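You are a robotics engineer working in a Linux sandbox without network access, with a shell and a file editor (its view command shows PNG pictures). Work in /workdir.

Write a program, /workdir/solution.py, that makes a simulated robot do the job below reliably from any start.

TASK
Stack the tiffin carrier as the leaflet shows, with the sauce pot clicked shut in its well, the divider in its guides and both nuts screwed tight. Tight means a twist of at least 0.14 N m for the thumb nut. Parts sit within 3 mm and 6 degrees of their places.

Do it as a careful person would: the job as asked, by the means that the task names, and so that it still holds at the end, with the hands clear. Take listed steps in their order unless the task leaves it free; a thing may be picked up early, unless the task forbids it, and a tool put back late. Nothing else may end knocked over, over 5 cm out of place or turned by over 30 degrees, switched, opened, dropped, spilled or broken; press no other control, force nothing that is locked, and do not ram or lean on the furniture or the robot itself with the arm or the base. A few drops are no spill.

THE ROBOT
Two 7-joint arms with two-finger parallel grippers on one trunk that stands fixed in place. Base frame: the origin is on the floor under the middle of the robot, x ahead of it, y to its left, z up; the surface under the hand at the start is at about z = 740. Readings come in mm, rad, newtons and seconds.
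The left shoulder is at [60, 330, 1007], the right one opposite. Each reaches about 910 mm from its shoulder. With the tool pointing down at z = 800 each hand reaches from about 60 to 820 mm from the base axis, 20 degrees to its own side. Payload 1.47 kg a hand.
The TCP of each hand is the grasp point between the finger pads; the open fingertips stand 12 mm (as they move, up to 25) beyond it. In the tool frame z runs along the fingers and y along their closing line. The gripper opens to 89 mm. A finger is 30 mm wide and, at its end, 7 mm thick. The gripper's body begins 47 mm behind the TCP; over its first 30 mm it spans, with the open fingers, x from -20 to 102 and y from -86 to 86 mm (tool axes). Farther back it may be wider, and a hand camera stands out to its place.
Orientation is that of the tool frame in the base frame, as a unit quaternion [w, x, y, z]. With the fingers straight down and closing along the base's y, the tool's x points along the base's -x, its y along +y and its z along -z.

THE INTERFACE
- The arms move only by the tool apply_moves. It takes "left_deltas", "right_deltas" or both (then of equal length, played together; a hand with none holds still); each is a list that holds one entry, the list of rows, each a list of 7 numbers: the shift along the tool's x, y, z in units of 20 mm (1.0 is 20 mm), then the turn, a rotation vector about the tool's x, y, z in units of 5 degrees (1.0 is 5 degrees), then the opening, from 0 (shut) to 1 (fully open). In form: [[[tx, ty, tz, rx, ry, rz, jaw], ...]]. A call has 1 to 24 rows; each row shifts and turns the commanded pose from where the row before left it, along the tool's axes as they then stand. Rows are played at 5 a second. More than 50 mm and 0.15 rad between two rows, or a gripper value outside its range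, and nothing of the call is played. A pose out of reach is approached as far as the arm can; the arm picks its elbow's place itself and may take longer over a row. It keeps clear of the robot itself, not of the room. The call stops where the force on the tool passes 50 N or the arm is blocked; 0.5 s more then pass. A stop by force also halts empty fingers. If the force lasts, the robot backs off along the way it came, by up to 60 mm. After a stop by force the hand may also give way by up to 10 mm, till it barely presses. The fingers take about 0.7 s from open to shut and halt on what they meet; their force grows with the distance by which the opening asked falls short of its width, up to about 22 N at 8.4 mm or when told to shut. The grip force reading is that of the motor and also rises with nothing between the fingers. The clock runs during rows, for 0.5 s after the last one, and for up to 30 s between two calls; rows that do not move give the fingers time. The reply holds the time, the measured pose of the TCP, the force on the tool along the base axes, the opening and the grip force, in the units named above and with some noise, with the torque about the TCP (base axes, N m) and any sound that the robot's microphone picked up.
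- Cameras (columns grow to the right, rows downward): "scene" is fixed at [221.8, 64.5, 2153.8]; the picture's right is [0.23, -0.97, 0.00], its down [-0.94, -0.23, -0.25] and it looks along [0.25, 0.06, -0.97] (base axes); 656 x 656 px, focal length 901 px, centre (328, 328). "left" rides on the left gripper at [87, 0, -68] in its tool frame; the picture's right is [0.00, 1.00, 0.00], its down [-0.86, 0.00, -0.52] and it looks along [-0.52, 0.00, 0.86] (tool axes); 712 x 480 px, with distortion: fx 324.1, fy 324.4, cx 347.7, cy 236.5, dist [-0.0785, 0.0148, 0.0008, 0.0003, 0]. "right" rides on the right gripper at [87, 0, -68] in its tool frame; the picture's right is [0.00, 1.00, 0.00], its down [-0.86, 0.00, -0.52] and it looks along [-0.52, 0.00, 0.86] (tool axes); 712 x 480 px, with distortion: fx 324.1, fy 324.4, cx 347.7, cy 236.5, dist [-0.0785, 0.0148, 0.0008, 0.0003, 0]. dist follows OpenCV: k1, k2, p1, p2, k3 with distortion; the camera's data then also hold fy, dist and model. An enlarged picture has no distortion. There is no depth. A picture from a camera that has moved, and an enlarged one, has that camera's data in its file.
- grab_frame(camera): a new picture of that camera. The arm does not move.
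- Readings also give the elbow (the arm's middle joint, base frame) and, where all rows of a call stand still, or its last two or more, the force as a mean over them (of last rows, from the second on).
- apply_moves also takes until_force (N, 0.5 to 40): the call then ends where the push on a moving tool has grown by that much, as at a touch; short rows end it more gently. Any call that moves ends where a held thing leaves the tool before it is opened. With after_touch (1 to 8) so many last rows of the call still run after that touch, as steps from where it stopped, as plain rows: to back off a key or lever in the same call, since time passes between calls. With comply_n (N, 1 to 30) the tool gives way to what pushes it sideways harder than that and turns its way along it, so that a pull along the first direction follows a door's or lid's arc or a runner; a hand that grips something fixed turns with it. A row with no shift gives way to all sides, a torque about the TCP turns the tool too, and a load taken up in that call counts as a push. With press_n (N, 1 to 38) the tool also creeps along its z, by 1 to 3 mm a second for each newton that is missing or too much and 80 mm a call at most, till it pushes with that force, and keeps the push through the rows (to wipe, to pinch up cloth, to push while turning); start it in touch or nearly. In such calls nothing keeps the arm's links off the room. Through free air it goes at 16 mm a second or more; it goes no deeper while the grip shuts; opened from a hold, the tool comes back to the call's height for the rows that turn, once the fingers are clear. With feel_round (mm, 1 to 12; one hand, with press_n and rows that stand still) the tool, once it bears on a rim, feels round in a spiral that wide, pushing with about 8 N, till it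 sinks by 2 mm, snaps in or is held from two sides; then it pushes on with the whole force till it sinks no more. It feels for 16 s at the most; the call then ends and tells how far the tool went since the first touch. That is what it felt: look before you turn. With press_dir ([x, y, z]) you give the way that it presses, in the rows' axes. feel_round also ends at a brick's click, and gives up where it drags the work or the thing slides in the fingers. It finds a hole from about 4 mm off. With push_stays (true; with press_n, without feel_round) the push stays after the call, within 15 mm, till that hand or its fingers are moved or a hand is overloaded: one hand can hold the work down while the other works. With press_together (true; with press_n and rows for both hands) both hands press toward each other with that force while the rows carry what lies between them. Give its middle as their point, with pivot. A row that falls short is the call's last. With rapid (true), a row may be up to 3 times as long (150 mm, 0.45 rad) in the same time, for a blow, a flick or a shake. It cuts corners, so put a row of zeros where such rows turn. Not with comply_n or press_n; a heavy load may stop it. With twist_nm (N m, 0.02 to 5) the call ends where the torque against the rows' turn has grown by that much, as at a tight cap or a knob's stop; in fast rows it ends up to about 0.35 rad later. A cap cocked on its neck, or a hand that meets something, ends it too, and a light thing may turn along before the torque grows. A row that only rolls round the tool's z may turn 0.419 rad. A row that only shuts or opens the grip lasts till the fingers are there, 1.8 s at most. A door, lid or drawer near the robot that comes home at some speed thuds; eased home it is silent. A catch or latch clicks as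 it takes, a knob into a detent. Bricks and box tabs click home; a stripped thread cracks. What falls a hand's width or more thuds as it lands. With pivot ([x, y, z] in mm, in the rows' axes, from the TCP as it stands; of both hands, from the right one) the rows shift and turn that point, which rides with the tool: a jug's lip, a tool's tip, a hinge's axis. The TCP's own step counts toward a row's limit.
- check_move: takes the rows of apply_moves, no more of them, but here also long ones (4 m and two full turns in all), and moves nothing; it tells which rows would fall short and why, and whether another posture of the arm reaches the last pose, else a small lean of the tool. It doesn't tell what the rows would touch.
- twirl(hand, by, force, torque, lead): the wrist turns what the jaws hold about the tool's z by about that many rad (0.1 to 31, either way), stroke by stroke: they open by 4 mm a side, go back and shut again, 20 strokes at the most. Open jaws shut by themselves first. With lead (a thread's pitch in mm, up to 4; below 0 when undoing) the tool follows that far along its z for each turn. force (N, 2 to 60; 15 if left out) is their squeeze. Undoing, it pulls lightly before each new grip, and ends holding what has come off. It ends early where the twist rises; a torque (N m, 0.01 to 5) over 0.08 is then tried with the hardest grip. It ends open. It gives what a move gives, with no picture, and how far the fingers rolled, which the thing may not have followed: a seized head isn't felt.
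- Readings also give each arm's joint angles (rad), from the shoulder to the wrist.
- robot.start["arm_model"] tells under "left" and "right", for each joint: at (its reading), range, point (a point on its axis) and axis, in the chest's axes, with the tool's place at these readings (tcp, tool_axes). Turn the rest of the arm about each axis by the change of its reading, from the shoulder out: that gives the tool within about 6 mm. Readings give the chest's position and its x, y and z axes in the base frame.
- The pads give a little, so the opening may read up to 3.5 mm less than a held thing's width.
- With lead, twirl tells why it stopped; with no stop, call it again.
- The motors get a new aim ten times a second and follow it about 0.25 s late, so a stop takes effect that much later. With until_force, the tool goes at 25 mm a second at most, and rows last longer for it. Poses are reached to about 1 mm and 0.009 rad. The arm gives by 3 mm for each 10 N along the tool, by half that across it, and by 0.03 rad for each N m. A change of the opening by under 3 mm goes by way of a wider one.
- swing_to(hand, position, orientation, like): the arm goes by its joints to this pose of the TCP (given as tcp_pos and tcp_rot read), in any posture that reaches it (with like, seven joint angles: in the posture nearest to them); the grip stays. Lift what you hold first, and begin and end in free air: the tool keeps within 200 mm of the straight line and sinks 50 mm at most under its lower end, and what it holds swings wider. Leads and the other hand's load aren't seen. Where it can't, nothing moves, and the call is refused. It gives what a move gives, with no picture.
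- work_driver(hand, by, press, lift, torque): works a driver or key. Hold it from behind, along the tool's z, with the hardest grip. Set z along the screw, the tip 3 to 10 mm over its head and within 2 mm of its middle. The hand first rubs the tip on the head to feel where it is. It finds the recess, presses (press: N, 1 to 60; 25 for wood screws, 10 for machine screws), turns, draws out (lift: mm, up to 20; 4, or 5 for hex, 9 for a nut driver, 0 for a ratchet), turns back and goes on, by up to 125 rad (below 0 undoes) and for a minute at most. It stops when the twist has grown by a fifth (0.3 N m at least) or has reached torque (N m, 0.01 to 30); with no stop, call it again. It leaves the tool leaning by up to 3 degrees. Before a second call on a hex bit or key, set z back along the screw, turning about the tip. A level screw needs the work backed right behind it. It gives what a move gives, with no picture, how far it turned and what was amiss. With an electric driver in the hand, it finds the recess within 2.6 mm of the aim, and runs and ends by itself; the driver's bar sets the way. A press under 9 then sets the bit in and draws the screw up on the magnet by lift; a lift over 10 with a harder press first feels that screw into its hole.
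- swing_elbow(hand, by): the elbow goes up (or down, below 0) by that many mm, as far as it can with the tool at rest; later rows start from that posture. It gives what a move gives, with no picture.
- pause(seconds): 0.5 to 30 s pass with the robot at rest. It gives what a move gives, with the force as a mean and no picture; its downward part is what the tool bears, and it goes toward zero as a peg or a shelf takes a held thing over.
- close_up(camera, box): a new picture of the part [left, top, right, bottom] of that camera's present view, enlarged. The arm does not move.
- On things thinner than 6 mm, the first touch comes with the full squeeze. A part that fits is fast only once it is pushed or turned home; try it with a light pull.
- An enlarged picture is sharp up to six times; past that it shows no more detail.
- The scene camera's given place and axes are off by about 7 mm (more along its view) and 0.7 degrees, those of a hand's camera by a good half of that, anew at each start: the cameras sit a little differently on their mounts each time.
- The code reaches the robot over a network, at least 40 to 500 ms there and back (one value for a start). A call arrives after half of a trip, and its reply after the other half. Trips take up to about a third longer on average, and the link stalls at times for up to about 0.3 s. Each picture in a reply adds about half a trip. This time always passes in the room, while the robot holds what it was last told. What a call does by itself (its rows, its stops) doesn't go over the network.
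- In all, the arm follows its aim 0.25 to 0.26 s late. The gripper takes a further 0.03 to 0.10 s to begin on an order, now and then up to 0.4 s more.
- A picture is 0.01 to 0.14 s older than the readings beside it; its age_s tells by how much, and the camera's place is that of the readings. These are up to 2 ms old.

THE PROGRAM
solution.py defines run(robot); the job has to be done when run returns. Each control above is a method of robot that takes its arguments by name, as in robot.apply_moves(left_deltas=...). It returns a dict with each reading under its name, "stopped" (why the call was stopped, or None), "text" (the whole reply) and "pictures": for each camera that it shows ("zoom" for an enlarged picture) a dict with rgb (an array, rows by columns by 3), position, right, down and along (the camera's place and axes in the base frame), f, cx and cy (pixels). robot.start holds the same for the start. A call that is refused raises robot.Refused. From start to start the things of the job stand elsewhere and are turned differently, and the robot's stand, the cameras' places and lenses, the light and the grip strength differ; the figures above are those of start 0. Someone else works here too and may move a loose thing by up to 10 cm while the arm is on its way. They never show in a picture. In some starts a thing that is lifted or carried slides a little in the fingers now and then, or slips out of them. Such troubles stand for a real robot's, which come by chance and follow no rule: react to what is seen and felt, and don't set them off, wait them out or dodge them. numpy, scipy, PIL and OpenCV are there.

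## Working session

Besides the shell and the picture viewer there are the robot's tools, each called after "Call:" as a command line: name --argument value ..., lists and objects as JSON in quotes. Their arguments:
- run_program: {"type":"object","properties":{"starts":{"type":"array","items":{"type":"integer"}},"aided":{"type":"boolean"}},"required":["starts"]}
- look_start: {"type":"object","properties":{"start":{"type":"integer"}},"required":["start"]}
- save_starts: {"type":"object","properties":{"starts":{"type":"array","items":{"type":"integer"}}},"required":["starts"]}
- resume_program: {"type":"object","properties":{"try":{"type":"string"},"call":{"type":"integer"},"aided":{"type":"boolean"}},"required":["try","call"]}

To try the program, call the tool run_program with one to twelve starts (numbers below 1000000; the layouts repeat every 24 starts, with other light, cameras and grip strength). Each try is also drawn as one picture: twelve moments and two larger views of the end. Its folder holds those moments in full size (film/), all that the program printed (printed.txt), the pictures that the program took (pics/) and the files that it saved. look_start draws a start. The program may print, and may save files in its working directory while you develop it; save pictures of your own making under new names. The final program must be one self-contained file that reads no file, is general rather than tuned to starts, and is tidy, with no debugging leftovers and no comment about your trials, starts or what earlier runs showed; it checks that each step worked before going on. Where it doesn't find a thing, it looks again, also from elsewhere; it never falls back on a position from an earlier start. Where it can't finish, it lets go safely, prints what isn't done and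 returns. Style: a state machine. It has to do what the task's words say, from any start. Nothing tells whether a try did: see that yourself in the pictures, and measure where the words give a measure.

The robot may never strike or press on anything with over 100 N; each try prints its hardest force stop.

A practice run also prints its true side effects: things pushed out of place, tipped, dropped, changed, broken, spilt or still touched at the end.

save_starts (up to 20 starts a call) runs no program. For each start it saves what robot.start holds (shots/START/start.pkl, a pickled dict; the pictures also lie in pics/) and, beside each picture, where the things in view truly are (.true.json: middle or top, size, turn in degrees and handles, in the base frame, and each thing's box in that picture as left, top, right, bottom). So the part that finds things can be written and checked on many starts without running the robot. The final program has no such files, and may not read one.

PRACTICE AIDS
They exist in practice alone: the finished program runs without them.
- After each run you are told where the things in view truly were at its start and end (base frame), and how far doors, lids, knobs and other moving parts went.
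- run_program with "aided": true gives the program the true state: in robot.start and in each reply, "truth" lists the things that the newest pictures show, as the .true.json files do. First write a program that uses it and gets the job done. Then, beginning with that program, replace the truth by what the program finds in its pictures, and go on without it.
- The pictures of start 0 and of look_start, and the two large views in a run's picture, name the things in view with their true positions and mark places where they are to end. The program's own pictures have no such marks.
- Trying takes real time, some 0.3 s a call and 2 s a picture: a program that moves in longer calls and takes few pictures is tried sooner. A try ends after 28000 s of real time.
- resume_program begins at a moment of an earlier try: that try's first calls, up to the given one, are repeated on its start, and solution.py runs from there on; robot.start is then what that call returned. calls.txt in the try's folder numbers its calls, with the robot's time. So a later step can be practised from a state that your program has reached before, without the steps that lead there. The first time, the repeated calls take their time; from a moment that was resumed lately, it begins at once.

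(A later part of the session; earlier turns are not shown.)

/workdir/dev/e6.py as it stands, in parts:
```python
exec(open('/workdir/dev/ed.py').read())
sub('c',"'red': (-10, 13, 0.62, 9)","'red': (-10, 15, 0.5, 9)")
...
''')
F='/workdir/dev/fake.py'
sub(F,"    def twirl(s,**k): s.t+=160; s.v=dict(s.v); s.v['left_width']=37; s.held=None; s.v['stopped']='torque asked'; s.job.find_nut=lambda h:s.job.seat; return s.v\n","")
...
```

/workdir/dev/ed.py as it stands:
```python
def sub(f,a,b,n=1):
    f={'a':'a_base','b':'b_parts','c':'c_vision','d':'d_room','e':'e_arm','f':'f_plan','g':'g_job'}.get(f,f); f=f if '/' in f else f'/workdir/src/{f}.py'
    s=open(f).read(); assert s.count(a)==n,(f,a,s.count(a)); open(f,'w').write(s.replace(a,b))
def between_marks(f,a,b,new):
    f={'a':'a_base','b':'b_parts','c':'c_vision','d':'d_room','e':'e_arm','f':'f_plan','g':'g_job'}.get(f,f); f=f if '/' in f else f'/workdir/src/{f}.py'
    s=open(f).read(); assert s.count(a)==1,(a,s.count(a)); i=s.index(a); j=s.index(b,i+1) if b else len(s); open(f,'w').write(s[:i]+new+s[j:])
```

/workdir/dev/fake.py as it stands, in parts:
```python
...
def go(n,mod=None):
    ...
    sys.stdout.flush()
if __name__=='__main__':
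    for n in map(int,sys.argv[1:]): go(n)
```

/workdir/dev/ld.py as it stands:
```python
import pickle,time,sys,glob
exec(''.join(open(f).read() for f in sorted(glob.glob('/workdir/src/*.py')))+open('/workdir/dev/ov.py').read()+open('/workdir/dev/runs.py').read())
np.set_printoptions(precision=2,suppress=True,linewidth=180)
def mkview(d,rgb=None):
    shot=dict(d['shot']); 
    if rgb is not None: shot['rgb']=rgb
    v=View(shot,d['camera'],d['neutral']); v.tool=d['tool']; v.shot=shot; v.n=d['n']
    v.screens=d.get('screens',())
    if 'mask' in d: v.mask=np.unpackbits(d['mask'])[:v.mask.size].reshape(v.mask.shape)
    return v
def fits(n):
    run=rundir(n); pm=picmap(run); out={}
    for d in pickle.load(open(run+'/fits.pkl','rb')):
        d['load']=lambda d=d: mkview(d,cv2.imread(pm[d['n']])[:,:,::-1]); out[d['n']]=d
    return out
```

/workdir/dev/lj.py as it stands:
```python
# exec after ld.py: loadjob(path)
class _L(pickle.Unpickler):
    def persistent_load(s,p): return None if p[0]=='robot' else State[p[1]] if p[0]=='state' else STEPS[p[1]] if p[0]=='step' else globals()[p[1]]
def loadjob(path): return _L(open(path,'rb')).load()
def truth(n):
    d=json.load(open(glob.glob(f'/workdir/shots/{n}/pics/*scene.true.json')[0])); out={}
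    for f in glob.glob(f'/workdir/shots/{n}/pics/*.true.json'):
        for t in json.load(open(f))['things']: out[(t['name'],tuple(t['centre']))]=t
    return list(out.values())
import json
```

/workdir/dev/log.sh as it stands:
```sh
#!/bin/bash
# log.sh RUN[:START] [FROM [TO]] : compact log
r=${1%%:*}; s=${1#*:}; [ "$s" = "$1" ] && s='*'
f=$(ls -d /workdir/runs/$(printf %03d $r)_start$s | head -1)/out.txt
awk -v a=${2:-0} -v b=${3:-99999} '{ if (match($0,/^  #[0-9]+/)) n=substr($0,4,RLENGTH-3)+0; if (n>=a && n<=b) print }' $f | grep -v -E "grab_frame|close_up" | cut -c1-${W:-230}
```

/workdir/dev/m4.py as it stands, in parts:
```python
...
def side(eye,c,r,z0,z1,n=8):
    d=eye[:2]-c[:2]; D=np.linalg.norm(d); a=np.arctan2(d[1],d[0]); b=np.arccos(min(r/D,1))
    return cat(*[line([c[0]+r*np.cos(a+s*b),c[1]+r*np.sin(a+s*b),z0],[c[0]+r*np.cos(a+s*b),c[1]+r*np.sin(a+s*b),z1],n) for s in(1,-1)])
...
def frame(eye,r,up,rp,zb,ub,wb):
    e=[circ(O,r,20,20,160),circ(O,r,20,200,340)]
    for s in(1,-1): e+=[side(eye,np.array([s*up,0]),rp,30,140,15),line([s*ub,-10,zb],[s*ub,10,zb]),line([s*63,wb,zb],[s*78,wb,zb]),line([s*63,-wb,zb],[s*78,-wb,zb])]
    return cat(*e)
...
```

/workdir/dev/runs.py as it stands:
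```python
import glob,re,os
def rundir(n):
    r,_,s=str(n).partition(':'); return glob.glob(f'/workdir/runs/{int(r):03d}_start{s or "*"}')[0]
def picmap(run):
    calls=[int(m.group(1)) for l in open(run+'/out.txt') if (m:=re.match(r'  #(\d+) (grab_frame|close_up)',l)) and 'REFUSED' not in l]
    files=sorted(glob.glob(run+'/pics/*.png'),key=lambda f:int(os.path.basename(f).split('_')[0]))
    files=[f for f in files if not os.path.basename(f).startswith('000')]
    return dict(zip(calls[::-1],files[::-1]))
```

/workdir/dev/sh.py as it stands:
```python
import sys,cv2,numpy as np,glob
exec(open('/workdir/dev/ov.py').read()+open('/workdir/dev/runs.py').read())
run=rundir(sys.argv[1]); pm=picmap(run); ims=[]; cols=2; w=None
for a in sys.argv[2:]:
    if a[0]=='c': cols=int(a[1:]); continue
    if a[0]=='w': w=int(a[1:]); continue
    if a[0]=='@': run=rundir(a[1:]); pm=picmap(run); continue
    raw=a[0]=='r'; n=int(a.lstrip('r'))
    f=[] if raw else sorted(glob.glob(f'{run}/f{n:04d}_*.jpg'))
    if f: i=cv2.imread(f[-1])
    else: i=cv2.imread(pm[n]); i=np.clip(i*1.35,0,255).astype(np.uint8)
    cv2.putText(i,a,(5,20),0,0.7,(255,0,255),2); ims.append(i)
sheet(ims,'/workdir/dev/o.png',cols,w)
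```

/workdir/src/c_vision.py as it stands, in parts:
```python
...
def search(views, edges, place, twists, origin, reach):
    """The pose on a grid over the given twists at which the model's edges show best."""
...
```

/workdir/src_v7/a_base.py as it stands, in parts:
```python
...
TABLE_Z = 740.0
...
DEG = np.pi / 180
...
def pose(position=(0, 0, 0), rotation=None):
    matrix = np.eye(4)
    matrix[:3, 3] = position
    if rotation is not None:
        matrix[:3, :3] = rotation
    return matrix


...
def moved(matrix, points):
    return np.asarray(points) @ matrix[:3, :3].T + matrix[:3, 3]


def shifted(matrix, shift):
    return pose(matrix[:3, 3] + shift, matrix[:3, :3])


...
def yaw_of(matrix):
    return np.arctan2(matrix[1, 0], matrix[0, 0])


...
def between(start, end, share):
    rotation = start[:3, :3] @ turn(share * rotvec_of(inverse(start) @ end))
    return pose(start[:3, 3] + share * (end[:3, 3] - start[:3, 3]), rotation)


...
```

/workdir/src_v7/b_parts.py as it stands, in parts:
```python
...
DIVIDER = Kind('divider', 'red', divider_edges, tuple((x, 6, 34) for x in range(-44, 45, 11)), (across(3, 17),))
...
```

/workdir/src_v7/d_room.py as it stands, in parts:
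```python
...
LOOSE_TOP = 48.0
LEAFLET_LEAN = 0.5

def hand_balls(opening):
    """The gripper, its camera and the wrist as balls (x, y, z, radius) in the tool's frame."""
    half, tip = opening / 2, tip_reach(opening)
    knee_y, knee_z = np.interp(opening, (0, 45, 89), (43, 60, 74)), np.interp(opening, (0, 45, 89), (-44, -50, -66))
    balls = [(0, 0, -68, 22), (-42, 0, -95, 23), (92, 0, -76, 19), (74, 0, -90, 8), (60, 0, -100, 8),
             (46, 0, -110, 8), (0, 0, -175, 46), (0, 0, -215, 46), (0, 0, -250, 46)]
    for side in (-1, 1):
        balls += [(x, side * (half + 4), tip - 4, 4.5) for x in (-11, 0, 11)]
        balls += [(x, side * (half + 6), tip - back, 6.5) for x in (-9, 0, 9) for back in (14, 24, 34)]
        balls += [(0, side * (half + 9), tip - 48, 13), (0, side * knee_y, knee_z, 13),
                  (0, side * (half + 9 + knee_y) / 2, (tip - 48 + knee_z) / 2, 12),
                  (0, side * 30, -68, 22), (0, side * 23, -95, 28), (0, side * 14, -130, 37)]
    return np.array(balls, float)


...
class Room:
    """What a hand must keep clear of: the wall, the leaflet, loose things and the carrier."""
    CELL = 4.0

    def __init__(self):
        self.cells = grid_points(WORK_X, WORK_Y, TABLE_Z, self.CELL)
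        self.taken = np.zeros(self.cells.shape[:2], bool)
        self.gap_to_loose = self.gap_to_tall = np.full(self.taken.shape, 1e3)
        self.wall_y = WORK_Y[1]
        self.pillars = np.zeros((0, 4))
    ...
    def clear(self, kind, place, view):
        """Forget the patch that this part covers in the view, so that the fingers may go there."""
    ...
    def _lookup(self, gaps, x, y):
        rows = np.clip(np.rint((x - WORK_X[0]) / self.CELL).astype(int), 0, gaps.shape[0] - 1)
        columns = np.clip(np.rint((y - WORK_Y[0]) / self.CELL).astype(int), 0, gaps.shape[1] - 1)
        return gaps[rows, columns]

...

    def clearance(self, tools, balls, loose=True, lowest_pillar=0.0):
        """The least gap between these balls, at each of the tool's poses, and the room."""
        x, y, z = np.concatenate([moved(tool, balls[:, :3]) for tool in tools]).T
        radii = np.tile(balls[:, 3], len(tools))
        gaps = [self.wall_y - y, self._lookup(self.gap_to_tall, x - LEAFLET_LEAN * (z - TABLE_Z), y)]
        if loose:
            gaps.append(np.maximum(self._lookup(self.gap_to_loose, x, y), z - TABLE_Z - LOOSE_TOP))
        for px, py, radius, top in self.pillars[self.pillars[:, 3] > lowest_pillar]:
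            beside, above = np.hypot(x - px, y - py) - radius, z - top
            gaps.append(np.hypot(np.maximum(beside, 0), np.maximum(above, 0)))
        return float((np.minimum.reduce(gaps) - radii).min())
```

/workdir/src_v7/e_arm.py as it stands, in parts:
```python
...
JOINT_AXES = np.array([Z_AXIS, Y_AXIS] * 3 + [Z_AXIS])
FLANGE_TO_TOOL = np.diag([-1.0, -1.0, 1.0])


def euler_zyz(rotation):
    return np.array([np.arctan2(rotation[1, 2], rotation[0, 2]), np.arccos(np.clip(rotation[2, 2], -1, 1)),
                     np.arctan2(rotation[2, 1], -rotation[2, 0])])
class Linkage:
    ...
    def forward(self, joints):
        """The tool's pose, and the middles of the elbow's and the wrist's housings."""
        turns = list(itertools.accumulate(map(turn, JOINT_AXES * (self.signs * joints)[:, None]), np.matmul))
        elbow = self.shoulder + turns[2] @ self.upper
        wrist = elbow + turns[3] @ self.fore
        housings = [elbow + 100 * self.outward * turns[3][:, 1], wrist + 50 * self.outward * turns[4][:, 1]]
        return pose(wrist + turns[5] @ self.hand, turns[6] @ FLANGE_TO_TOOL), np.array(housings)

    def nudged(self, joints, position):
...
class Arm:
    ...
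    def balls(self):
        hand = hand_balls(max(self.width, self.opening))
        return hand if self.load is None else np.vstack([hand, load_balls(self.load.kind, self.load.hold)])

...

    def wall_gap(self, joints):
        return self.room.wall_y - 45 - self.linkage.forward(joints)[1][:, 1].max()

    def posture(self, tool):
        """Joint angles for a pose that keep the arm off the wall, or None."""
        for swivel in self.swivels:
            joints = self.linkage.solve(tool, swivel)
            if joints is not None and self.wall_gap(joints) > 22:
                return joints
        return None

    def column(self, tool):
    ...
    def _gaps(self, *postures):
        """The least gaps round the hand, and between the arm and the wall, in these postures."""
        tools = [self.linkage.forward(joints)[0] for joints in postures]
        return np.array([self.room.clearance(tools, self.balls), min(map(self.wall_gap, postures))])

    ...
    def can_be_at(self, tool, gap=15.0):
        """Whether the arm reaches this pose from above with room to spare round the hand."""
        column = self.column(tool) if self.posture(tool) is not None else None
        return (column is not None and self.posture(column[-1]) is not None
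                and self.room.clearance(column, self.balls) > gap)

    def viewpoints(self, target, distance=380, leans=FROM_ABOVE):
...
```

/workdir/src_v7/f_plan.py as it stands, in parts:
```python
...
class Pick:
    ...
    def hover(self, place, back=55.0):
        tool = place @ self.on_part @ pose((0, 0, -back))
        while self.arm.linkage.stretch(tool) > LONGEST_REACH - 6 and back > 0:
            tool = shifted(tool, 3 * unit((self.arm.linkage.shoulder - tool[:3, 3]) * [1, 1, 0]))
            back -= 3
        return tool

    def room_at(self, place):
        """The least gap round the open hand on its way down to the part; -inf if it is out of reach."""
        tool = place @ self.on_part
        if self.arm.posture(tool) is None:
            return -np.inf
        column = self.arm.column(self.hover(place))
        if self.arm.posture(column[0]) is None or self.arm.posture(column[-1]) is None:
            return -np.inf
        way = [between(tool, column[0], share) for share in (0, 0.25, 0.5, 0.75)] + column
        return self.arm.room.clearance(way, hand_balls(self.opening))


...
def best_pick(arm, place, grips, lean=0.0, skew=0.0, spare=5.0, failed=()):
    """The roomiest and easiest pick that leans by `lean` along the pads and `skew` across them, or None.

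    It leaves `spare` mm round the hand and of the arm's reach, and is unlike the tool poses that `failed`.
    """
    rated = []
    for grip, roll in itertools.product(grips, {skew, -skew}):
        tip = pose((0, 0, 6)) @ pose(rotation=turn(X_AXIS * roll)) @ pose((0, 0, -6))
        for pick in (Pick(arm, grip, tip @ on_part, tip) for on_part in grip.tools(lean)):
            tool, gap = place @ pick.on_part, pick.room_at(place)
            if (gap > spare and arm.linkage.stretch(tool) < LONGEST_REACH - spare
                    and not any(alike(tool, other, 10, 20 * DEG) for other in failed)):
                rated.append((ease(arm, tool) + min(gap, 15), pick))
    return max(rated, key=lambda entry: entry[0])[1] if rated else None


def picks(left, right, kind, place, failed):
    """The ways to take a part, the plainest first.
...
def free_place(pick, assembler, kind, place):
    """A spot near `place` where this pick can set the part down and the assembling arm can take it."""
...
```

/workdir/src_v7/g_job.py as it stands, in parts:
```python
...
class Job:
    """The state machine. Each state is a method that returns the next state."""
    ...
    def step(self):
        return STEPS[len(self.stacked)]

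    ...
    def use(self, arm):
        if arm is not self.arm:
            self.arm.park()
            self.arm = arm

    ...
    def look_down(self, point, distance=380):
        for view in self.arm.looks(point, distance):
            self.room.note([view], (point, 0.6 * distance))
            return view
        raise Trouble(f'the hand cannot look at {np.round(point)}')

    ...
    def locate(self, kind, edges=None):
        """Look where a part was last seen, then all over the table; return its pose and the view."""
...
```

View /workdir/dev/o.png

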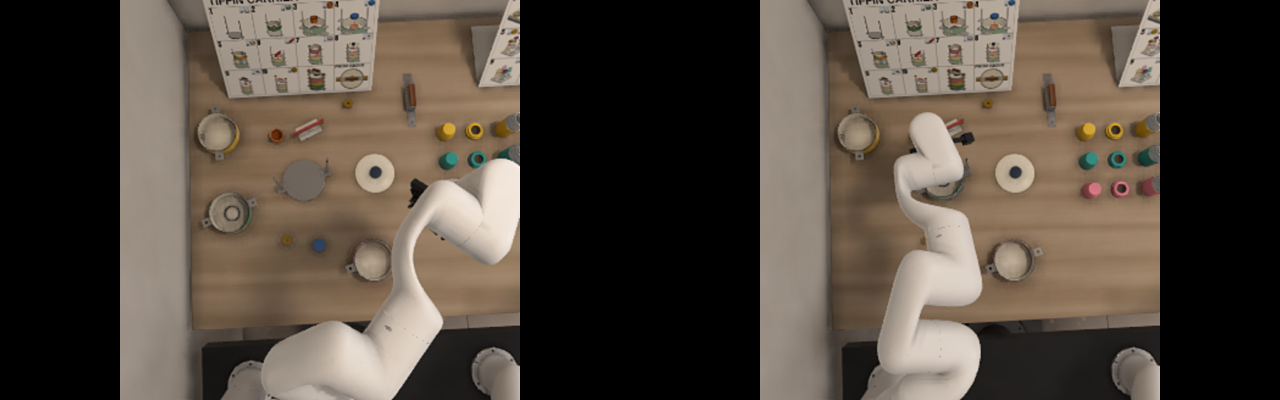

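```bash
cd /workdir && cat /tmp/a0.txt /tmp/a1.txt; python3 - <<'E'
import cv2,numpy as np,glob,re
out=[]
for d in sorted(glob.glob('runs/02[45]_start*')):
    ts=[(int(m[1]),m[2],eval(m[3])) for l in open(d+'/out.txt') if (m:=re.match(r'  #\d+ (\d+)s \w+ ([lr]) (\[.*?\])',l))]
    for f in sorted(glob.glob(d+'/film/*.png')):
        t=int(re.search(r'_(\d+)s',f)[1]); c=min(ts,key=lambda x:abs(x[0]-t))
        if c[1]=='r' and c[2][0]>600: out.append(f)
print(out[:6]); cv2.imwrite('dev/o.png',np.hstack([cv2.imread(f)[:,120:520] for f in out[:3]]))
E
```

```text
('pink tiffin tin', (0, 0.025)) [80]
['runs/024_start59/film/08_876s.png', 'runs/024_start67/film/07_706s.png', 'runs/024_start68/film/07_854s.png', 'runs/025_start72/film/08_959s.png', 'runs/025_start78/film/03_144s.png', 'runs/025_start80/film/08_850s.png']
```

View /workdir/dev/o.png

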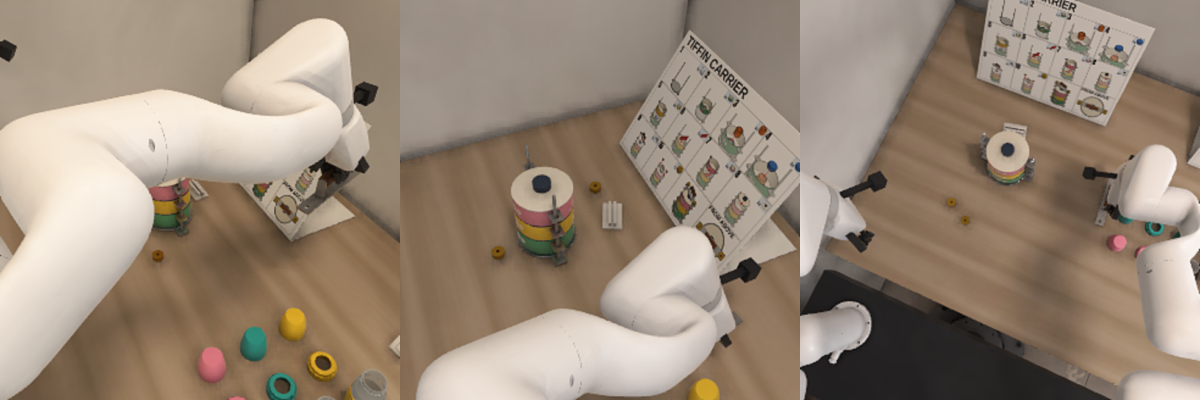

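```bash
cd /workdir && python3 - <<'E'
exec(open('/workdir/dev/ed.py').read())
between_marks('d',"    def clearance(self, tools","\0","""    def clearance(self, tools, balls, **options):
        \"\"\"The least gap between the room and balls that ride on the tool, at each of its poses.\"\"\"
        centres = np.concatenate([moved(tool, balls[:, :3]) for tool in tools])
        return self.gap(np.column_stack([centres, np.tile(balls[:, 3], len(tools))]), **options)

    def gap(self, balls, loose=True, lowest_pillar=0.0):
        \"\"\"The least gap between the room and balls given as (x, y, z, radius).\"\"\"
        x, y, z, radii = balls.T
        gaps = [self.wall_y - y, self._lookup(self.gap_to_tall, x - LEAFLET_LEAN * (z - TABLE_Z), y)]
        if loose:
            gaps.append(np.maximum(self._lookup(self.gap_to_loose, x, y), z - TABLE_Z - LOOSE_TOP))
        for px, py, radius, top in self.pillars[self.pillars[:, 3] > lowest_pillar]:
            beside, above = np.hypot(x - px, y - py) - radius, z - top
            gaps.append(np.hypot(np.maximum(beside, 0), np.maximum(above, 0)))
        return float((np.minimum.reduce(gaps) - radii).min())
""") if False else None
s=open('src/d_room.py').read(); i=s.index("    def clearance(self, tools")
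open('src/d_room.py','w').write(s[:i]+'''    def gap(self, balls, loose=True, lowest_pillar=0.0):
        """The least gap between the room and balls given as (x, y, z, radius)."""
        x, y, z, radii = balls.T
        gaps = [self.wall_y - y, self._lookup(self.gap_to_tall, x - LEAFLET_LEAN * (z - TABLE_Z), y)]
        if loose:
            gaps.append(np.maximum(self._lookup(self.gap_to_loose, x, y), z - TABLE_Z - LOOSE_TOP))
        for px, py, radius, top in self.pillars[self.pillars[:, 3] > lowest_pillar]:
            beside, above = np.hypot(x - px, y - py) - radius, z - top
            gaps.append(np.hypot(np.maximum(beside, 0), np.maximum(above, 0)))
        return float((np.minimum.reduce(gaps) - radii).min())

    def clearance(self, tools, balls, **options):
        """The least gap round balls that ride on the tool, at any of these poses."""
        return self.gap(np.vstack([carried(tool, balls) for tool in tools]), **options)
''')
sub('d','''def hand_balls(opening):''','''def carried(place, balls):
    """Balls, given as (x, y, z, radius) in the frame of a thing, with that thing at `place`."""
    return np.column_stack([moved(place, balls[:, :3]), balls[:, 3]])


def hand_balls(opening):''')
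sub('d','''"""The gripper, its camera and the wrist as balls (x, y, z, radius) in the tool's frame."""''','''"""The gripper, its camera and the wrist as balls in the tool's frame."""''')
sub('d','''"""What a hand must keep clear of:''','''"""What an arm must keep clear of:''')
sub('e','''FLANGE_TO_TOOL = np.diag([-1.0, -1.0, 1.0])
''','''FLANGE_TO_TOOL = np.diag([-1.0, -1.0, 1.0])
# The left forearm as balls, from the wrist back along z; the right one is its mirror image.
FOREARM = np.array([(0, -30, 0, 43), (0, 0, 0, 45), (0, 50, 0, 44), (0, 45, -60, 42), (0, 25, -120, 45),
                    (0, 0, -180, 48)], float)
''')
sub('e','''        """The tool's pose, and the middles of the elbow's and the wrist's housings."""''','''        """The tool's pose, and the elbow and the forearm as balls."""''')
sub('e','''        housings = [elbow + 100 * self.outward * turns[3][:, 1], wrist + 50 * self.outward * turns[4][:, 1]]
        return pose(wrist + turns[5] @ self.hand, turns[6] @ FLANGE_TO_TOOL), np.array(housings)
''','''        balls = np.vstack([[*elbow + 100 * self.outward * turns[3][:, 1], 45],
                           carried(pose(wrist, turns[4]), FOREARM * [1, self.outward, 1, 1])])
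        return pose(wrist + turns[5] @ self.hand, turns[6] @ FLANGE_TO_TOOL), balls
''')
sub('e','''    def wall_gap(self, joints):
        return self.room.wall_y - 45 - self.linkage.forward(joints)[1][:, 1].max()

''','''    def wall_gap(self, joints):
        _, y, _, radii = self.linkage.forward(joints)[1].T
        return self.room.wall_y - (y + radii).max()

    def arm_gap(self, postures):
        """The least gap round the elbow and the forearm in these postures; -inf if one is missing."""
        if any(joints is None for joints in postures):
            return -np.inf
        return self.room.gap(np.vstack([self.linkage.forward(joints)[1] for joints in postures]))

''')
sub('e','''        """The least gaps round the hand, and between the arm and the wall, in these postures."""''','''        """The least gaps round the hand and round the arm in these postures."""''')
sub('e','''min(map(self.wall_gap, postures))])''','''self.arm_gap(postures)])''')
sub('e','''        """Whether the arm reaches this pose from above with room to spare round the hand."""
        column = self.column(tool) if self.posture(tool) is not None else None
        return (column is not None and self.posture(column[-1]) is not None
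                and self.room.clearance(column, self.balls) > gap)
''','''        """Whether the arm reaches this pose from above with room to spare."""
        if self.arm_gap([self.posture(tool)]) < 20:
            return False
        column = self.column(tool)
        return self.posture(column[-1]) is not None and self.room.clearance(column, self.balls) > gap
''')
sub('f','''        """The least gap round the open hand on its way down to the part; -inf if it is out of reach."""
        tool = place @ self.on_part
        if self.arm.posture(tool) is None:
            return -np.inf
        column = self.arm.column(self.hover(place))
        if self.arm.posture(column[0]) is None or self.arm.posture(column[-1]) is None:
            return -np.inf
        way = [between(tool, column[0], share) for share in (0, 0.25, 0.5, 0.75)] + column
        return self.arm.room.clearance(way, hand_balls(self.opening))
''','''        """The least gap round the arm and the open hand on the way down to the part; -inf if out of reach."""
        arm, tool = self.arm, place @ self.on_part
        if arm.posture(tool) is None:
            return -np.inf
        column = arm.column(self.hover(place))
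        way = [between(tool, column[0], share) for share in (0, 0.25, 0.5, 0.75)] + column
        return min(arm.arm_gap([arm.posture(stage) for stage in (tool, column[0], column[-1])]),
                   arm.room.clearance(way, hand_balls(self.opening)))
''')
sub('f','''It leaves `spare` mm round the hand and of the arm's reach''','''It leaves `spare` mm round the arm and of its reach''')
E
grep -n "\[1\]" src/e_arm.py | head -20; (python3 dev/fake.py 2 4 0 1 13 > /tmp/a0.txt & python3 dev/fake.py 16 11 5 19 7 > /tmp/a1.txt; wait; cat /tmp/a0.txt /tmp/a1.txt)
```

```text
32:        self.shoulder = np.array(chest) + points[1]
33:        self.upper, self.fore = points[3] - points[1], points[5] - points[3]
37:        self.outward = np.sign(self.shoulder[1])
83:        if np.linalg.norm(wrist) > LONGEST_REACH or at_wrist[1] < 0.35 or abs(at_wrist[0]) > 1.8:
87:        if np.cos(at_shoulder[0] - np.arctan2(way[1], way[0]) + (self.outward > 0) * np.pi / 2) < 0:
252:        _, y, _, radii = self.linkage.forward(joints)[1].T
259:        return self.room.gap(np.vstack([self.linkage.forward(joints)[1] for joints in postures]))
301:        mirrored = start[1] * end[1] < 0 and abs(start[0] - end[0]) > 1.5
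314:        roomy = np.array([480, 0.5 * self.linkage.shoulder[1], 1060])
359:        return np.arctan2(way[1], way[0])
2 done 10 t1385 calls 700 pics 179 cpu 34 divider:l10g33 handle:r30Rg44 nut:r50Rg6
4 done 10 t1352 calls 692 pics 179 cpu 40 handle:r10Rg25 nut:l20Rg6
0 done 10 t1407 calls 719 pics 184 cpu 43 sauce pot:l20Rg13 lid:r10Rg37 handle:r10Rg27
1 done 10 t1348 calls 691 pics 179 cpu 38 divider:l10g6 lid:l20Rg18 handle:r20Rg38 nut:l0g8
13 done 10 t1361 calls 695 pics 179 cpu 35 handle:r10Rg75 nut:l20Rg18
16 done 10 t1364 calls 697 pics 181 cpu 30 divider:l30s2g14 lid:r0Rg25 handle:r10Rg27
       unreachable row ALIGN green tin [ 708.  180. 1012.] stretch 640
11 done 10 t1407 calls 721 pics 187 cpu 38 stopper:l20Rg6 divider:l10g8 lid:r0Rg41 handle:r30Rg44 nut:l0g6
5 done 10 t1412 calls 720 pics 185 cpu 45 divider:l21s6g27 lid:r10Rg28 handle:r50Rg18 nut:l10Rg8
19 done 10 t1408 calls 720 pics 185 cpu 41 lid:l10Rg46 handle:r20Rg29 nut:l20Rg5
7 done 10 t1347 calls 689 pics 178 cpu 38 stopper:l10Rg25 divider:l30g7 handle:r20Rg27
```

```bash
cd /workdir && cat > dev/mc.py <<'E'
"""mc.py N layouts : random displacements of each part; which have no pick"""
exec(open('/workdir/dev/fake.py').read().split("if __name__")[0])
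import copy
N=int(sys.argv[1]); real=sys.stdout
def trial(job,kind,th,target):
    old=th[1]; th[1]=target; room=job.room; keep=(room.taken.copy(),room.gap_to_loose); v0=R.v; aim=job.left.aim
    try:
        job.look_down(old[:3,3]); view=job.look_down(target[:3,3]); room.clear(kind,target,view)
        for pick in picks(job.left,job.right,kind,target,[]):
            tag=f"{pick.arm.side[0]}{np.arccos(-pick.on_part[2,2]-1e-9)/DEG:.0f}g{pick.room_at(target):.0f}"
            if not pick.relayed or free_place(pick,job.left,kind,target) is not None: return tag
        return 'NONE'
    except Trouble as e: return 'NONE:'+str(e)
    finally: th[1]=old; room.taken,room.gap_to_loose=keep; R.v=job.readings.values=v0; job.left.aim=aim
def pts(k,P): return np.array([(*moved(P,[x,0,0])[:2],r) for x,r,_ in k.bulk])
def mod(R_):
    pass
_fp=Job.state_find_part; seen=set()
def fp(job):
    key=(LAY,len(job.stacked))
    if key not in seen:
        seen.add(key); job.use(job.left); kind=job.step.kind; rng=np.random.default_rng(LAY*100+key[1])
        place,_=job.locate(kind); th=next(t for t in R.things if t[1] is place or np.allclose(t[1],place)); cnt=0
        for _ in range(200):
            if cnt>=N or kind is DIVIDER: break
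            a,d=rng.uniform(0,2*np.pi),rng.uniform(50,100); T=shifted(place,[d*np.cos(a),d*np.sin(a),0]); A=pts(kind,T)
            ok=(A[:,1]+A[:,2]).max()<job.room.wall_y-5 and not((A[:,0]+A[:,2]>856)&(A[:,1]>-20)).any() and (A[:,0]-A[:,2]).min()>260
            for t in R.things:
                if t is not th and t[1][2,3]<750:
                    B=pts(t[0],t[1]); ok&=(np.linalg.norm(A[:,None,:2]-B[None,:,:2],axis=2)-A[:,None,2]-B[None,:,2]).min()>10
            if not ok: continue
            cnt+=1; r=trial(job,kind,th,T)
            print('MC',LAY,kind.name.replace(' ','_'),*T[:2,3].round().astype(int),round(yaw_of(T)/DEG),'frame',*job.frame[:2,3].round().astype(int),'wall',job.room.wall_y,r,file=real,flush=True)
    return _fp(job)
Job.state_find_part=fp
for LAY in map(int,sys.argv[2:]): go(LAY)
E
nohup python3 dev/mc.py 5 $(seq 0 2 23) > /tmp/mc0.txt 2>&1 &
cd /workdir; nohup python3 dev/mc.py 5 $(seq 1 2 23) > /tmp/mc1.txt 2>&1 &
sleep 240; cat /tmp/mc?.txt | grep -c MC; cat /tmp/mc?.txt | grep -v "^MC"; grep -h NONE /tmp/mc?.txt
```

```text
198
0 done 10 t2151 calls 1133 pics 297 cpu 107 sauce pot:l20Rg13 lid:r10Rg37 handle:r10Rg27
2 done 10 t2149 calls 1119 pics 292 cpu 111 divider:l10g33 handle:r30Rg44 nut:r50Rg6
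1 done 10 t2084 calls 1103 pics 292 cpu 101 divider:l10g6 lid:l20Rg18 handle:r20Rg38 nut:l0g8
3 done 10 t2101 calls 1105 pics 292 cpu 105 lid:r0Rg67 handle:r30Rg26
MC 2 nut 887 -58 138 frame 613 161 wall 500.0 NONE
MC 2 nut 822 78 138 frame 613 161 wall 500.0 NONE
MC 3 handle 895 -295 63 frame 614 142 wall 496.0 NONE:the hand cannot look at [ 895. -295.  740.]
```

```bash
cd /workdir && for s in 72 73 75 76 77 78 79 80 81 85 88; do echo "$s snaps $(grep -c 'heard: snap' runs/025_start$s/out.txt) thud $(grep -c 'thud' runs/025_start$s/out.txt): $(awk '/^  #[0-9]+/{n=$1} /^!!/{printf "%s %s; ", n, substr($0,4,75)}' runs/025_start$s/out.txt | sed 's/TROUBLE state_//g' | cut -c1-520)"; done
```

```text
72 snaps 1 thud 0: #301 slid yellow tin ENTER [-0.7 -0.1  0.2] [-0.1  2.9  0.1]; #301 enter the yellow tin does not find its way in; 
73 snaps 1 thud 1: #127 align the left arm was stopped: stopped (left hand): the held; #169 slid green tin ALIGN [-1.3 -0.5  5.2] [ 0.3  0.6 -1.1]; #395 slid pink tin ALIGN [-0.3 -0.2  3. ] [-0.2 -0.5  0.2]; #546 slid handle ALIGN [0.1 0.  2.7] [0.2 0.4 0.2]; 
75 snaps 1 thud 1: #515 align the left hand was stopped: stopped in row 9 (left hand); #559 slid handle ALIGN [ 0.3 -0.   5.4] [ 0.1  0.1 -0.2]; 
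76 snaps 1 thud 0: #324 slid yellow tin ENTER [-0.1  0.2  0.2] [ 0.5  0.3 -0.1]; 
77 snaps 1 thud 0: 
78 snaps 1 thud 0: #486 slid handle ALIGN [-0.2  0.1  6.3] [0.3 0.6 0. ]; 
79 snaps 1 thud 0: #286 slid stopper ENTER [11.6 -0.2 -6.1] [-0.2 -6.2 -0.1]; #290 slid stopper SEAT [ 5.8  0.3 -2.5] [  0.4 -14.    0.2]; #294 slid stopper SEAT [-6.1 -0.1  1.7] [-0.1  0.9 -0.1]; #302 seat the stopper does not come to rest on its seat; #307 slid stopper RECOVER [-4.2  0.1  6.5] [  0.  -14.4   0. ]; #454 slid pink tin ALIGN [ 2.4 -0.9  4.8] [ 0.6 -0.3  1.9]; #498 slid lid ALIGN [0.1 0.1 3.9] [ 0.2  0.7 -0. ]; #562 pick the handle is no longer where it was; 
80 snaps 1 thud 0: #486 align the left hand was stopped: stopped in row 9 (left hand); #519 align the left hand was stopped: stopped in row 1 (left hand); #556 slid lid ALIGN [-0.8  0.1  6.3] [ 0.1  0.8 -0. ]; #631 slid handle ALIGN [0.5 0.3 6.1] [ 0.2  0.3 -0.1]; 
81 snaps 1 thud 0: #313 find_part the yellow tin is nowhere to be seen; #362 find_part the yellow tin is nowhere to be seen; #411 find_part the yellow tin is nowhere to be seen; #460 find_part the yellow tin is nowhere to be seen; 
85 snaps 1 thud 0: 
88 snaps 1 thud 0: #267 slid yellow tin ENTER [-0.2  0.4 -0.1] [ 0.4 -0.5 -0.2]; 
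```

```bash
cd /workdir && W=175 dev/log.sh 25:79 278 335 | grep -v -E "pause|read_hold" | cut -c1-175; python3 dev/sh.py 025:79 286 290 294 302 307 c3 w470
```

```text
  #278 416s swing l [625.1, 236.5, 1025.3] w35.1 F[0.6, 0.3, 0.3] M[-0.01, -0.01, -0.03]  
  #279 417s apply3 l [623.8, 236.6, 970.1] w35.1 F[-1.3, 0.2, -0.8] M[-0.05, -0.01, -0.01]  
 FIT state_align pot_edges #282 at [624.91 236.72 752.  ] yaw 88.6 tilt 0.0 moved [0.44 0.09 0.  ] [0. 0. 0.] agree 0.89
  #283 420s apply1 l [625.0, 236.4, 970.0] w35.1 F[-0.2, -0.8, -0.4] M[0.0, 0.0, -0.01]  
== state_enter step 2 call 283 real 636
  #284 423s apply12 l [625.6, 236.7, 815.6] w35.1 F[-1.0, -1.6, -0.1] M[-0.05, 0.0, 0.02]  
!! slid stopper ENTER [11.6 -0.2 -6.1] [-0.2 -6.2 -0.1]
== state_seat step 2 call 286 real 644
   height 19.8 tilt 6.2 (state_seat)
  #287 427s apply12 l [615.0, 231.5, 815.2] w35.1 F[0.6, 0.5, 0.2] M[0.0, -0.05, 0.0] {'until_force': 3} 
  #288 432s apply24 l [617.2, 231.8, 807.6] w35.1 F[-0.4, -0.3, 1.7] M[0.01, -0.01, 0.01] {'until_force': 14.0} stopped in row 17: TOUCH 
!! slid stopper SEAT [ 5.8  0.3 -2.5] [  0.4 -14.    0.2]
   height 14.2 tilt 13.8 (state_seat)
  #291 439s apply24 l [615.7, 231.9, 807.6] w35.1 F[-0.9, 0.5, 2.4] M[-0.01, -0.02, -0.02] {'press_n': 2} 
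  #292 443s apply24 l [616.8, 232.2, 802.4] w35.1 F[0.4, -0.6, 2.0] M[-0.04, -0.02, 0.0] {'until_force': 14.0} stopped in row 18: TOUCH 
!! slid stopper SEAT [-6.1 -0.1  1.7] [-0.1  0.9 -0.1]
   height 8.2 tilt 5.1 (state_seat)
   height 8.2 tilt 5.1 (state_seat)
  #295 446s apply19 l [614.9, 232.4, 802.8] w35.1 F[1.3, 1.8, 0.7] M[0.04, 0.01, 0.05] {'until_force': 3} stopped in row 7: TOUCH 
  #296 449s apply22 l [618.3, 233.6, 800.8] w35.1 F[-1.4, -0.2, 2.6] M[0.0, -0.02, 0.01] {'until_force': 14.0} stopped in row 12: TOUCH 
   miss [3.12 1.91 0.14]
   height 7.2 tilt 2.0 (state_seat)
  #299 456s apply24 l [618.4, 233.4, 801.1] w35.1 F[-0.9, -0.8, 1.1] M[0.03, 0.01, 0.0] {'press_n': 2} 
  #300 459s apply21 l [618.5, 233.2, 799.8] w35.1 F[-0.9, -0.7, 1.7] M[0.02, -0.01, 0.01] {'until_force': 14.0} stopped in row 11: TOUCH 
   height 6.1 tilt 1.1 (state_seat)
!! TROUBLE state_seat the stopper does not come to rest on its seat
SEAT: the stopper does not come to rest on its seat
== state_recover step 2 call 302 real 708
  #303 466s apply24 l [619.4, 234.3, 915.2] w35.1 F[-0.1, 0.7, 0.2] M[0.0, 0.0, 0.03] {'until_force': 10, 'comply_n': 2} 
  #304 468s apply7 l [620.6, 234.0, 948.7] w35.1 F[0.1, 0.4, -1.1] M[-0.03, -0.01, 0.01] {'until_force': 10, 'comply_n': 2} 
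  #305 470s apply4 l [620.5, 235.6, 1025.0] w35.1 F[-0.5, -0.4, -0.2] M[0.01, 0.02, -0.02]  
!! slid stopper RECOVER [-4.2  0.1  6.5] [  0.  -14.4   0. ]
== state_find_carrier step 2 call 307 real 726
  #308 474s swing l [575.4, 417.7, 1025.1] w35.1 F[-0.1, 0.0, 0.3] M[-0.01, -0.02, 0.01]  
  #309 475s apply2 l [574.9, 417.5, 991.2] w35.1 F[0.4, 0.1, 0.4] M[0.0, 0.0, 0.01]  
 FIT fit_level carrier_edges #312 at [623.61 235.44 740.  ] yaw 88.3 tilt 0.0 moved [ 0.11 -0.06  0.  ] [0.   0.   0.29] agree 0.88
== state_align step 2 call 312 real 740
  #313 479s apply2 l [573.4, 418.7, 1024.7] w35.1 F[0.1, 0.6, 0.0] M[-0.02, -0.02, 0.01]  
  #314 482s swing l [572.1, 224.2, 1024.5] w35.1 F[0.2, 0.4, -1.0] M[-0.01, -0.03, -0.01]  
  #315 483s apply3 l [571.4, 224.5, 969.4] w35.1 F[0.4, 0.9, 0.2] M[-0.05, -0.02, 0.02]  
 FIT state_align pot_edges #318 at [623.2  235.79 752.  ] yaw 88.2 tilt 0.0 moved [-2.46 -0.98  0.  ] [0. 0. 0.] agree 0.73
  #319 486s apply2 l [612.6, 233.7, 969.4] w35.1 F[-0.4, 0.0, -0.3] M[0.0, -0.01, 0.02]  
== state_enter step 2 call 319 real 761
  #320 489s apply12 l [614.4, 235.2, 815.9] w35.1 F[0.0, 0.4, -1.1] M[-0.05, 0.0, 0.0]  
   miss [ 1.18  1.72 -0.17]
== state_seat step 2 call 322 real 771
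   height 14.3 tilt 0.1 (state_seat)
  #323 491s apply1 l [614.3, 235.3, 816.1] w35.1 F[-0.2, -0.2, 0.3] M[0.04, 0.02, 0.0] {'until_force': 3} 
   miss [ 1.08  1.82 -0.01]
  #324 496s apply24 l [613.2, 233.7, 803.0] w35.1 F[-1.4, -2.8, 2.2] M[-0.06, 0.01, 0.01] {'until_force': 14.0} stopped in row 23: TOUCH 
   height 1.7 tilt 0.2 (state_seat)
  #327 504s apply24 l [613.3, 234.7, 804.3] w35.1 F[-0.3, 0.3, 1.3] M[0.03, 0.02, 0.0] {'press_n': 2} 
  #328 506s apply16 l [612.2, 233.2, 802.4] w35.1 F[-2.9, -1.8, 2.0] M[0.0, 0.01, -0.01] {'until_force': 14.0} heard: snap | stopped in row 9: TOUCH 
  #331 509s apply2 l [613.2, 234.6, 802.0] w43.6 F[-0.16, -0.11, 0.32] M[-0.02, -0.01, 0.03]  
  #332 510s apply4 l [588.6, 229.4, 840.1] w43.6 F[-0.4, 0.7, 0.0] M[0.01, -0.02, 0.02]  
== state_check step 2 call 332 real 806
  #333 511s apply2 l [588.1, 229.7, 865.2] w43.6 F[0.2, 0.9, 0.5] M[-0.03, 0.0, 0.02]  
 FIT fit_level stopper_edges #335 at [624.73 235.51 770.7 ] yaw 178.2 tilt 0.0 moved [ 1.53 -0.28  0.  ] [0. 0. 0.] agree 1.00
== state_find_part step 3 call 335 real 810
```

View /workdir/dev/o.png

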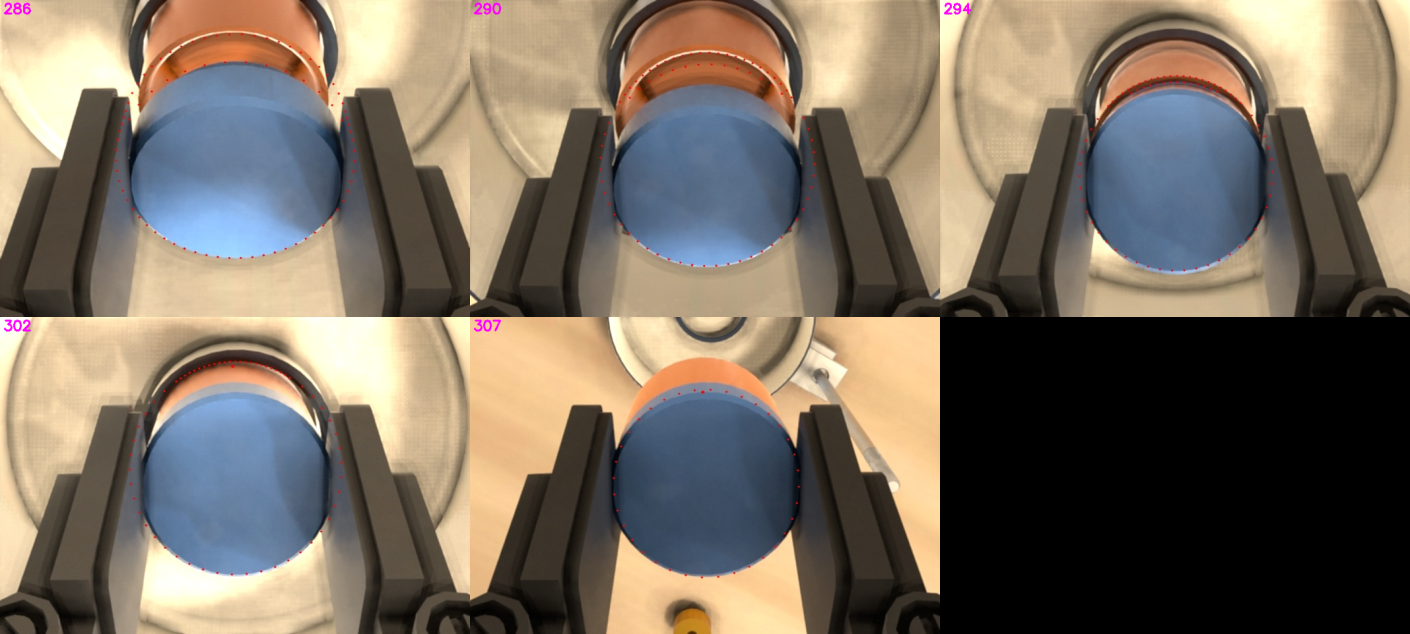

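```bash
cd /workdir && W=175 dev/log.sh 25:79 272 290 | grep read_hold; grep -E "#(281|286) close" runs/025_start79/out.txt; python3 dev/sh.py 025:79 281 r281 286 r286 c2 w600
```

```text
 FIT read_hold stopper_edges #275 at [680.58 121.5  738.93] yaw 90.0 tilt 2.5 moved [-0.3   1.24 -1.07] [ 0.52 -2.4   0.01] agree 0.96
 FIT read_hold stopper_edges #281 at [622.69 236.17 937.91] yaw -166.6 tilt 2.6 moved [0.2  0.11 0.18] [ 0.02 -0.09  0.  ] agree 0.96
 FIT read_hold stopper_edges #281 at [622.7  236.17 937.92] yaw -166.6 tilt 2.5 moved [0.21 0.11 0.19] [ 0.01 -0.08 -0.  ] agree 0.96
 FIT read_hold stopper_edges #286 at [624.58 236.34 783.47] yaw -166.6 tilt 2.6 moved [0.29 0.19 0.34] [-0.05 -0.2   0.  ] agree 0.98
 FIT read_hold stopper_edges #286 at [631.35 240.08 789.54] yaw -166.6 tilt 8.7 moved [7.06 3.92 6.41] [ 1.77 -5.97  0.1 ] agree 0.90
 FIT read_hold stopper_edges #290 at [625.74 237.22 785.98] yaw -166.7 tilt 8.1 moved [1.42 0.72 3.32] [ 1.33 -5.74  0.  ] agree 0.84
 FIT read_hold stopper_edges #290 at [623.63 236.   784.18] yaw -167.1 tilt 16.2 moved [-0.69 -0.5   1.52] [  3.1  -13.67  -0.05] agree 0.93
  #281 close_up [243, 230, 451, 370]
  #286 close_up [243, 230, 451, 370]
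```

View /workdir/dev/o.png

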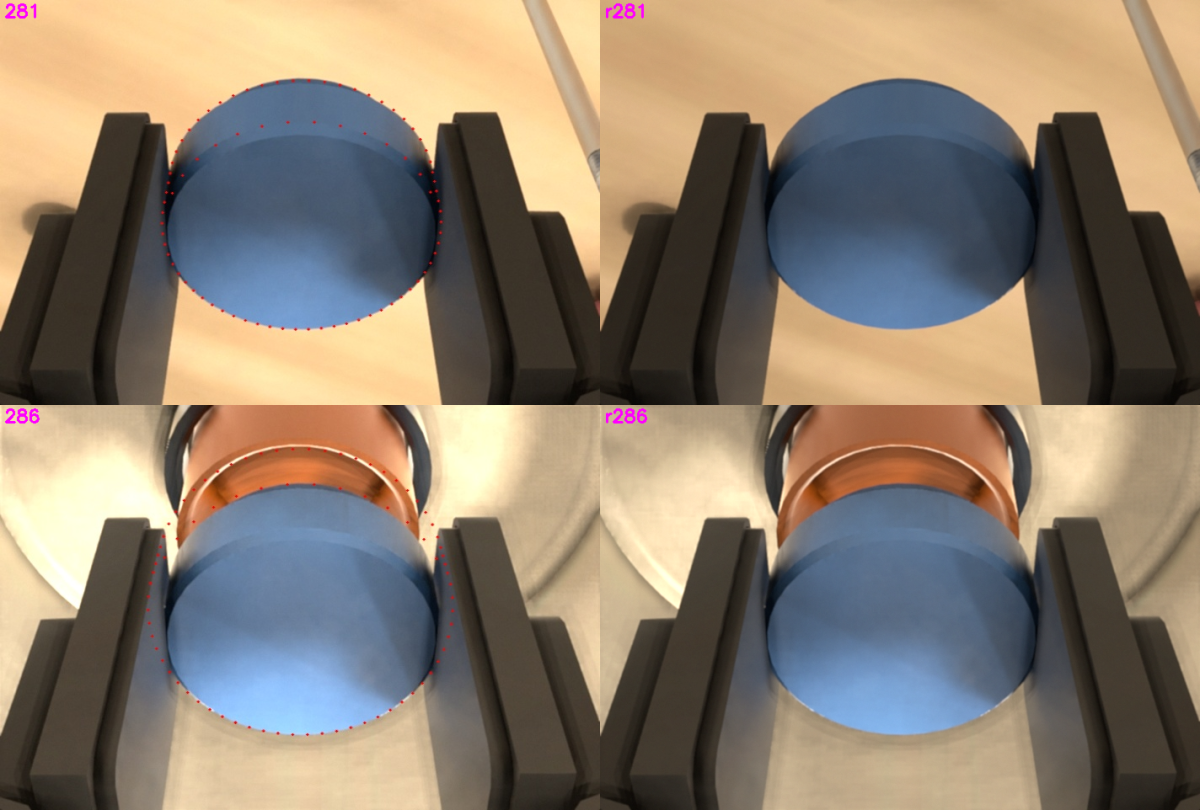

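```bash
cd /workdir && cat > dev/t36.py <<'E'
import re,glob,numpy as np
for f in sorted(glob.glob('runs/02[0145]_start*/out.txt')):
    L=open(f).read().split('\n')
    for i,l in enumerate(L):
        if l.startswith('!! slid'):
            fs=[re.search(r'#(\d+) .*moved \[(.*?)\] \[(.*?)\] agree (\S+)',x) for x in L[i-2:i]]
            if not all(fs): continue
            d=[np.linalg.norm(np.array(x[2].split(),float)) for x in fs]; r=[np.linalg.norm(np.array(x[3].split(),float)) for x in fs]
            diff=np.linalg.norm(np.array(fs[0][2].split(),float)-np.array(fs[1][2].split(),float))
            if diff>1: print(f[5:-8],fs[0][1],l[8:70],f'| narrow {d[0]:.1f}mm {r[0]:.0f}d ag {fs[0][4]} | wide {d[1]:.1f}mm {r[1]:.0f}d ag {fs[1][4]}')
E
python3 dev/t36.py; grep -c "^!! slid" runs/02[0145]_start*/out.txt | awk -F: '{s+=$2} END{print s}'; grep -h NONE /tmp/mc?.txt;  cat /tmp/mc?.txt | grep -c MC
```

```text
020_start37 437 lid ENTER [ 0.2 -0.1 11.7] [-0.4 -1.2 -0. ] | narrow 3.6mm 6d ag 0.31 | wide 11.7mm 1d ag 0.86
025_start75 559 handle ALIGN [ 0.3 -0.   5.4] [ 0.1  0.1 -0.2] | narrow 3.9mm 1d ag 0.88 | wide 5.4mm 0d ag 0.87
025_start78 486 handle ALIGN [-0.2  0.1  6.3] [0.3 0.6 0. ] | narrow 5.0mm 0d ag 0.94 | wide 6.3mm 1d ag 0.92
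025_start79 286 stopper ENTER [11.6 -0.2 -6.1] [-0.2 -6.2 -0.1] | narrow 0.5mm 0d ag 0.98 | wide 10.3mm 6d ag 0.90
025_start79 290 stopper SEAT [ 5.8  0.3 -2.5] [  0.4 -14.    0.2] | narrow 3.7mm 6d ag 0.84 | wide 1.7mm 14d ag 0.93
025_start79 294 stopper SEAT [-6.1 -0.1  1.7] [-0.1  0.9 -0.1] | narrow 5.9mm 1d ag 1.00 | wide 7.5mm 7d ag 1.00
025_start79 307 stopper RECOVER [-4.2  0.1  6.5] [  0.  -14.4   0. ] | narrow 5.9mm 4d ag 1.00 | wide 12.2mm 14d ag 0.78
60
MC 2 nut 887 -58 138 frame 613 161 wall 500.0 NONE
MC 2 nut 822 78 138 frame 613 161 wall 500.0 NONE
MC 3 handle 895 -295 63 frame 614 142 wall 496.0 NONE:the hand cannot look at [ 895. -295.  740.]
MC 5 handle 949 -115 82 frame 630 140 wall 492.0 NONE
MC 5 handle 922 -172 82 frame 630 140 wall 492.0 NONE
MC 5 nut 710 97 -124 frame 630 140 wall 492.0 NONE
263
```

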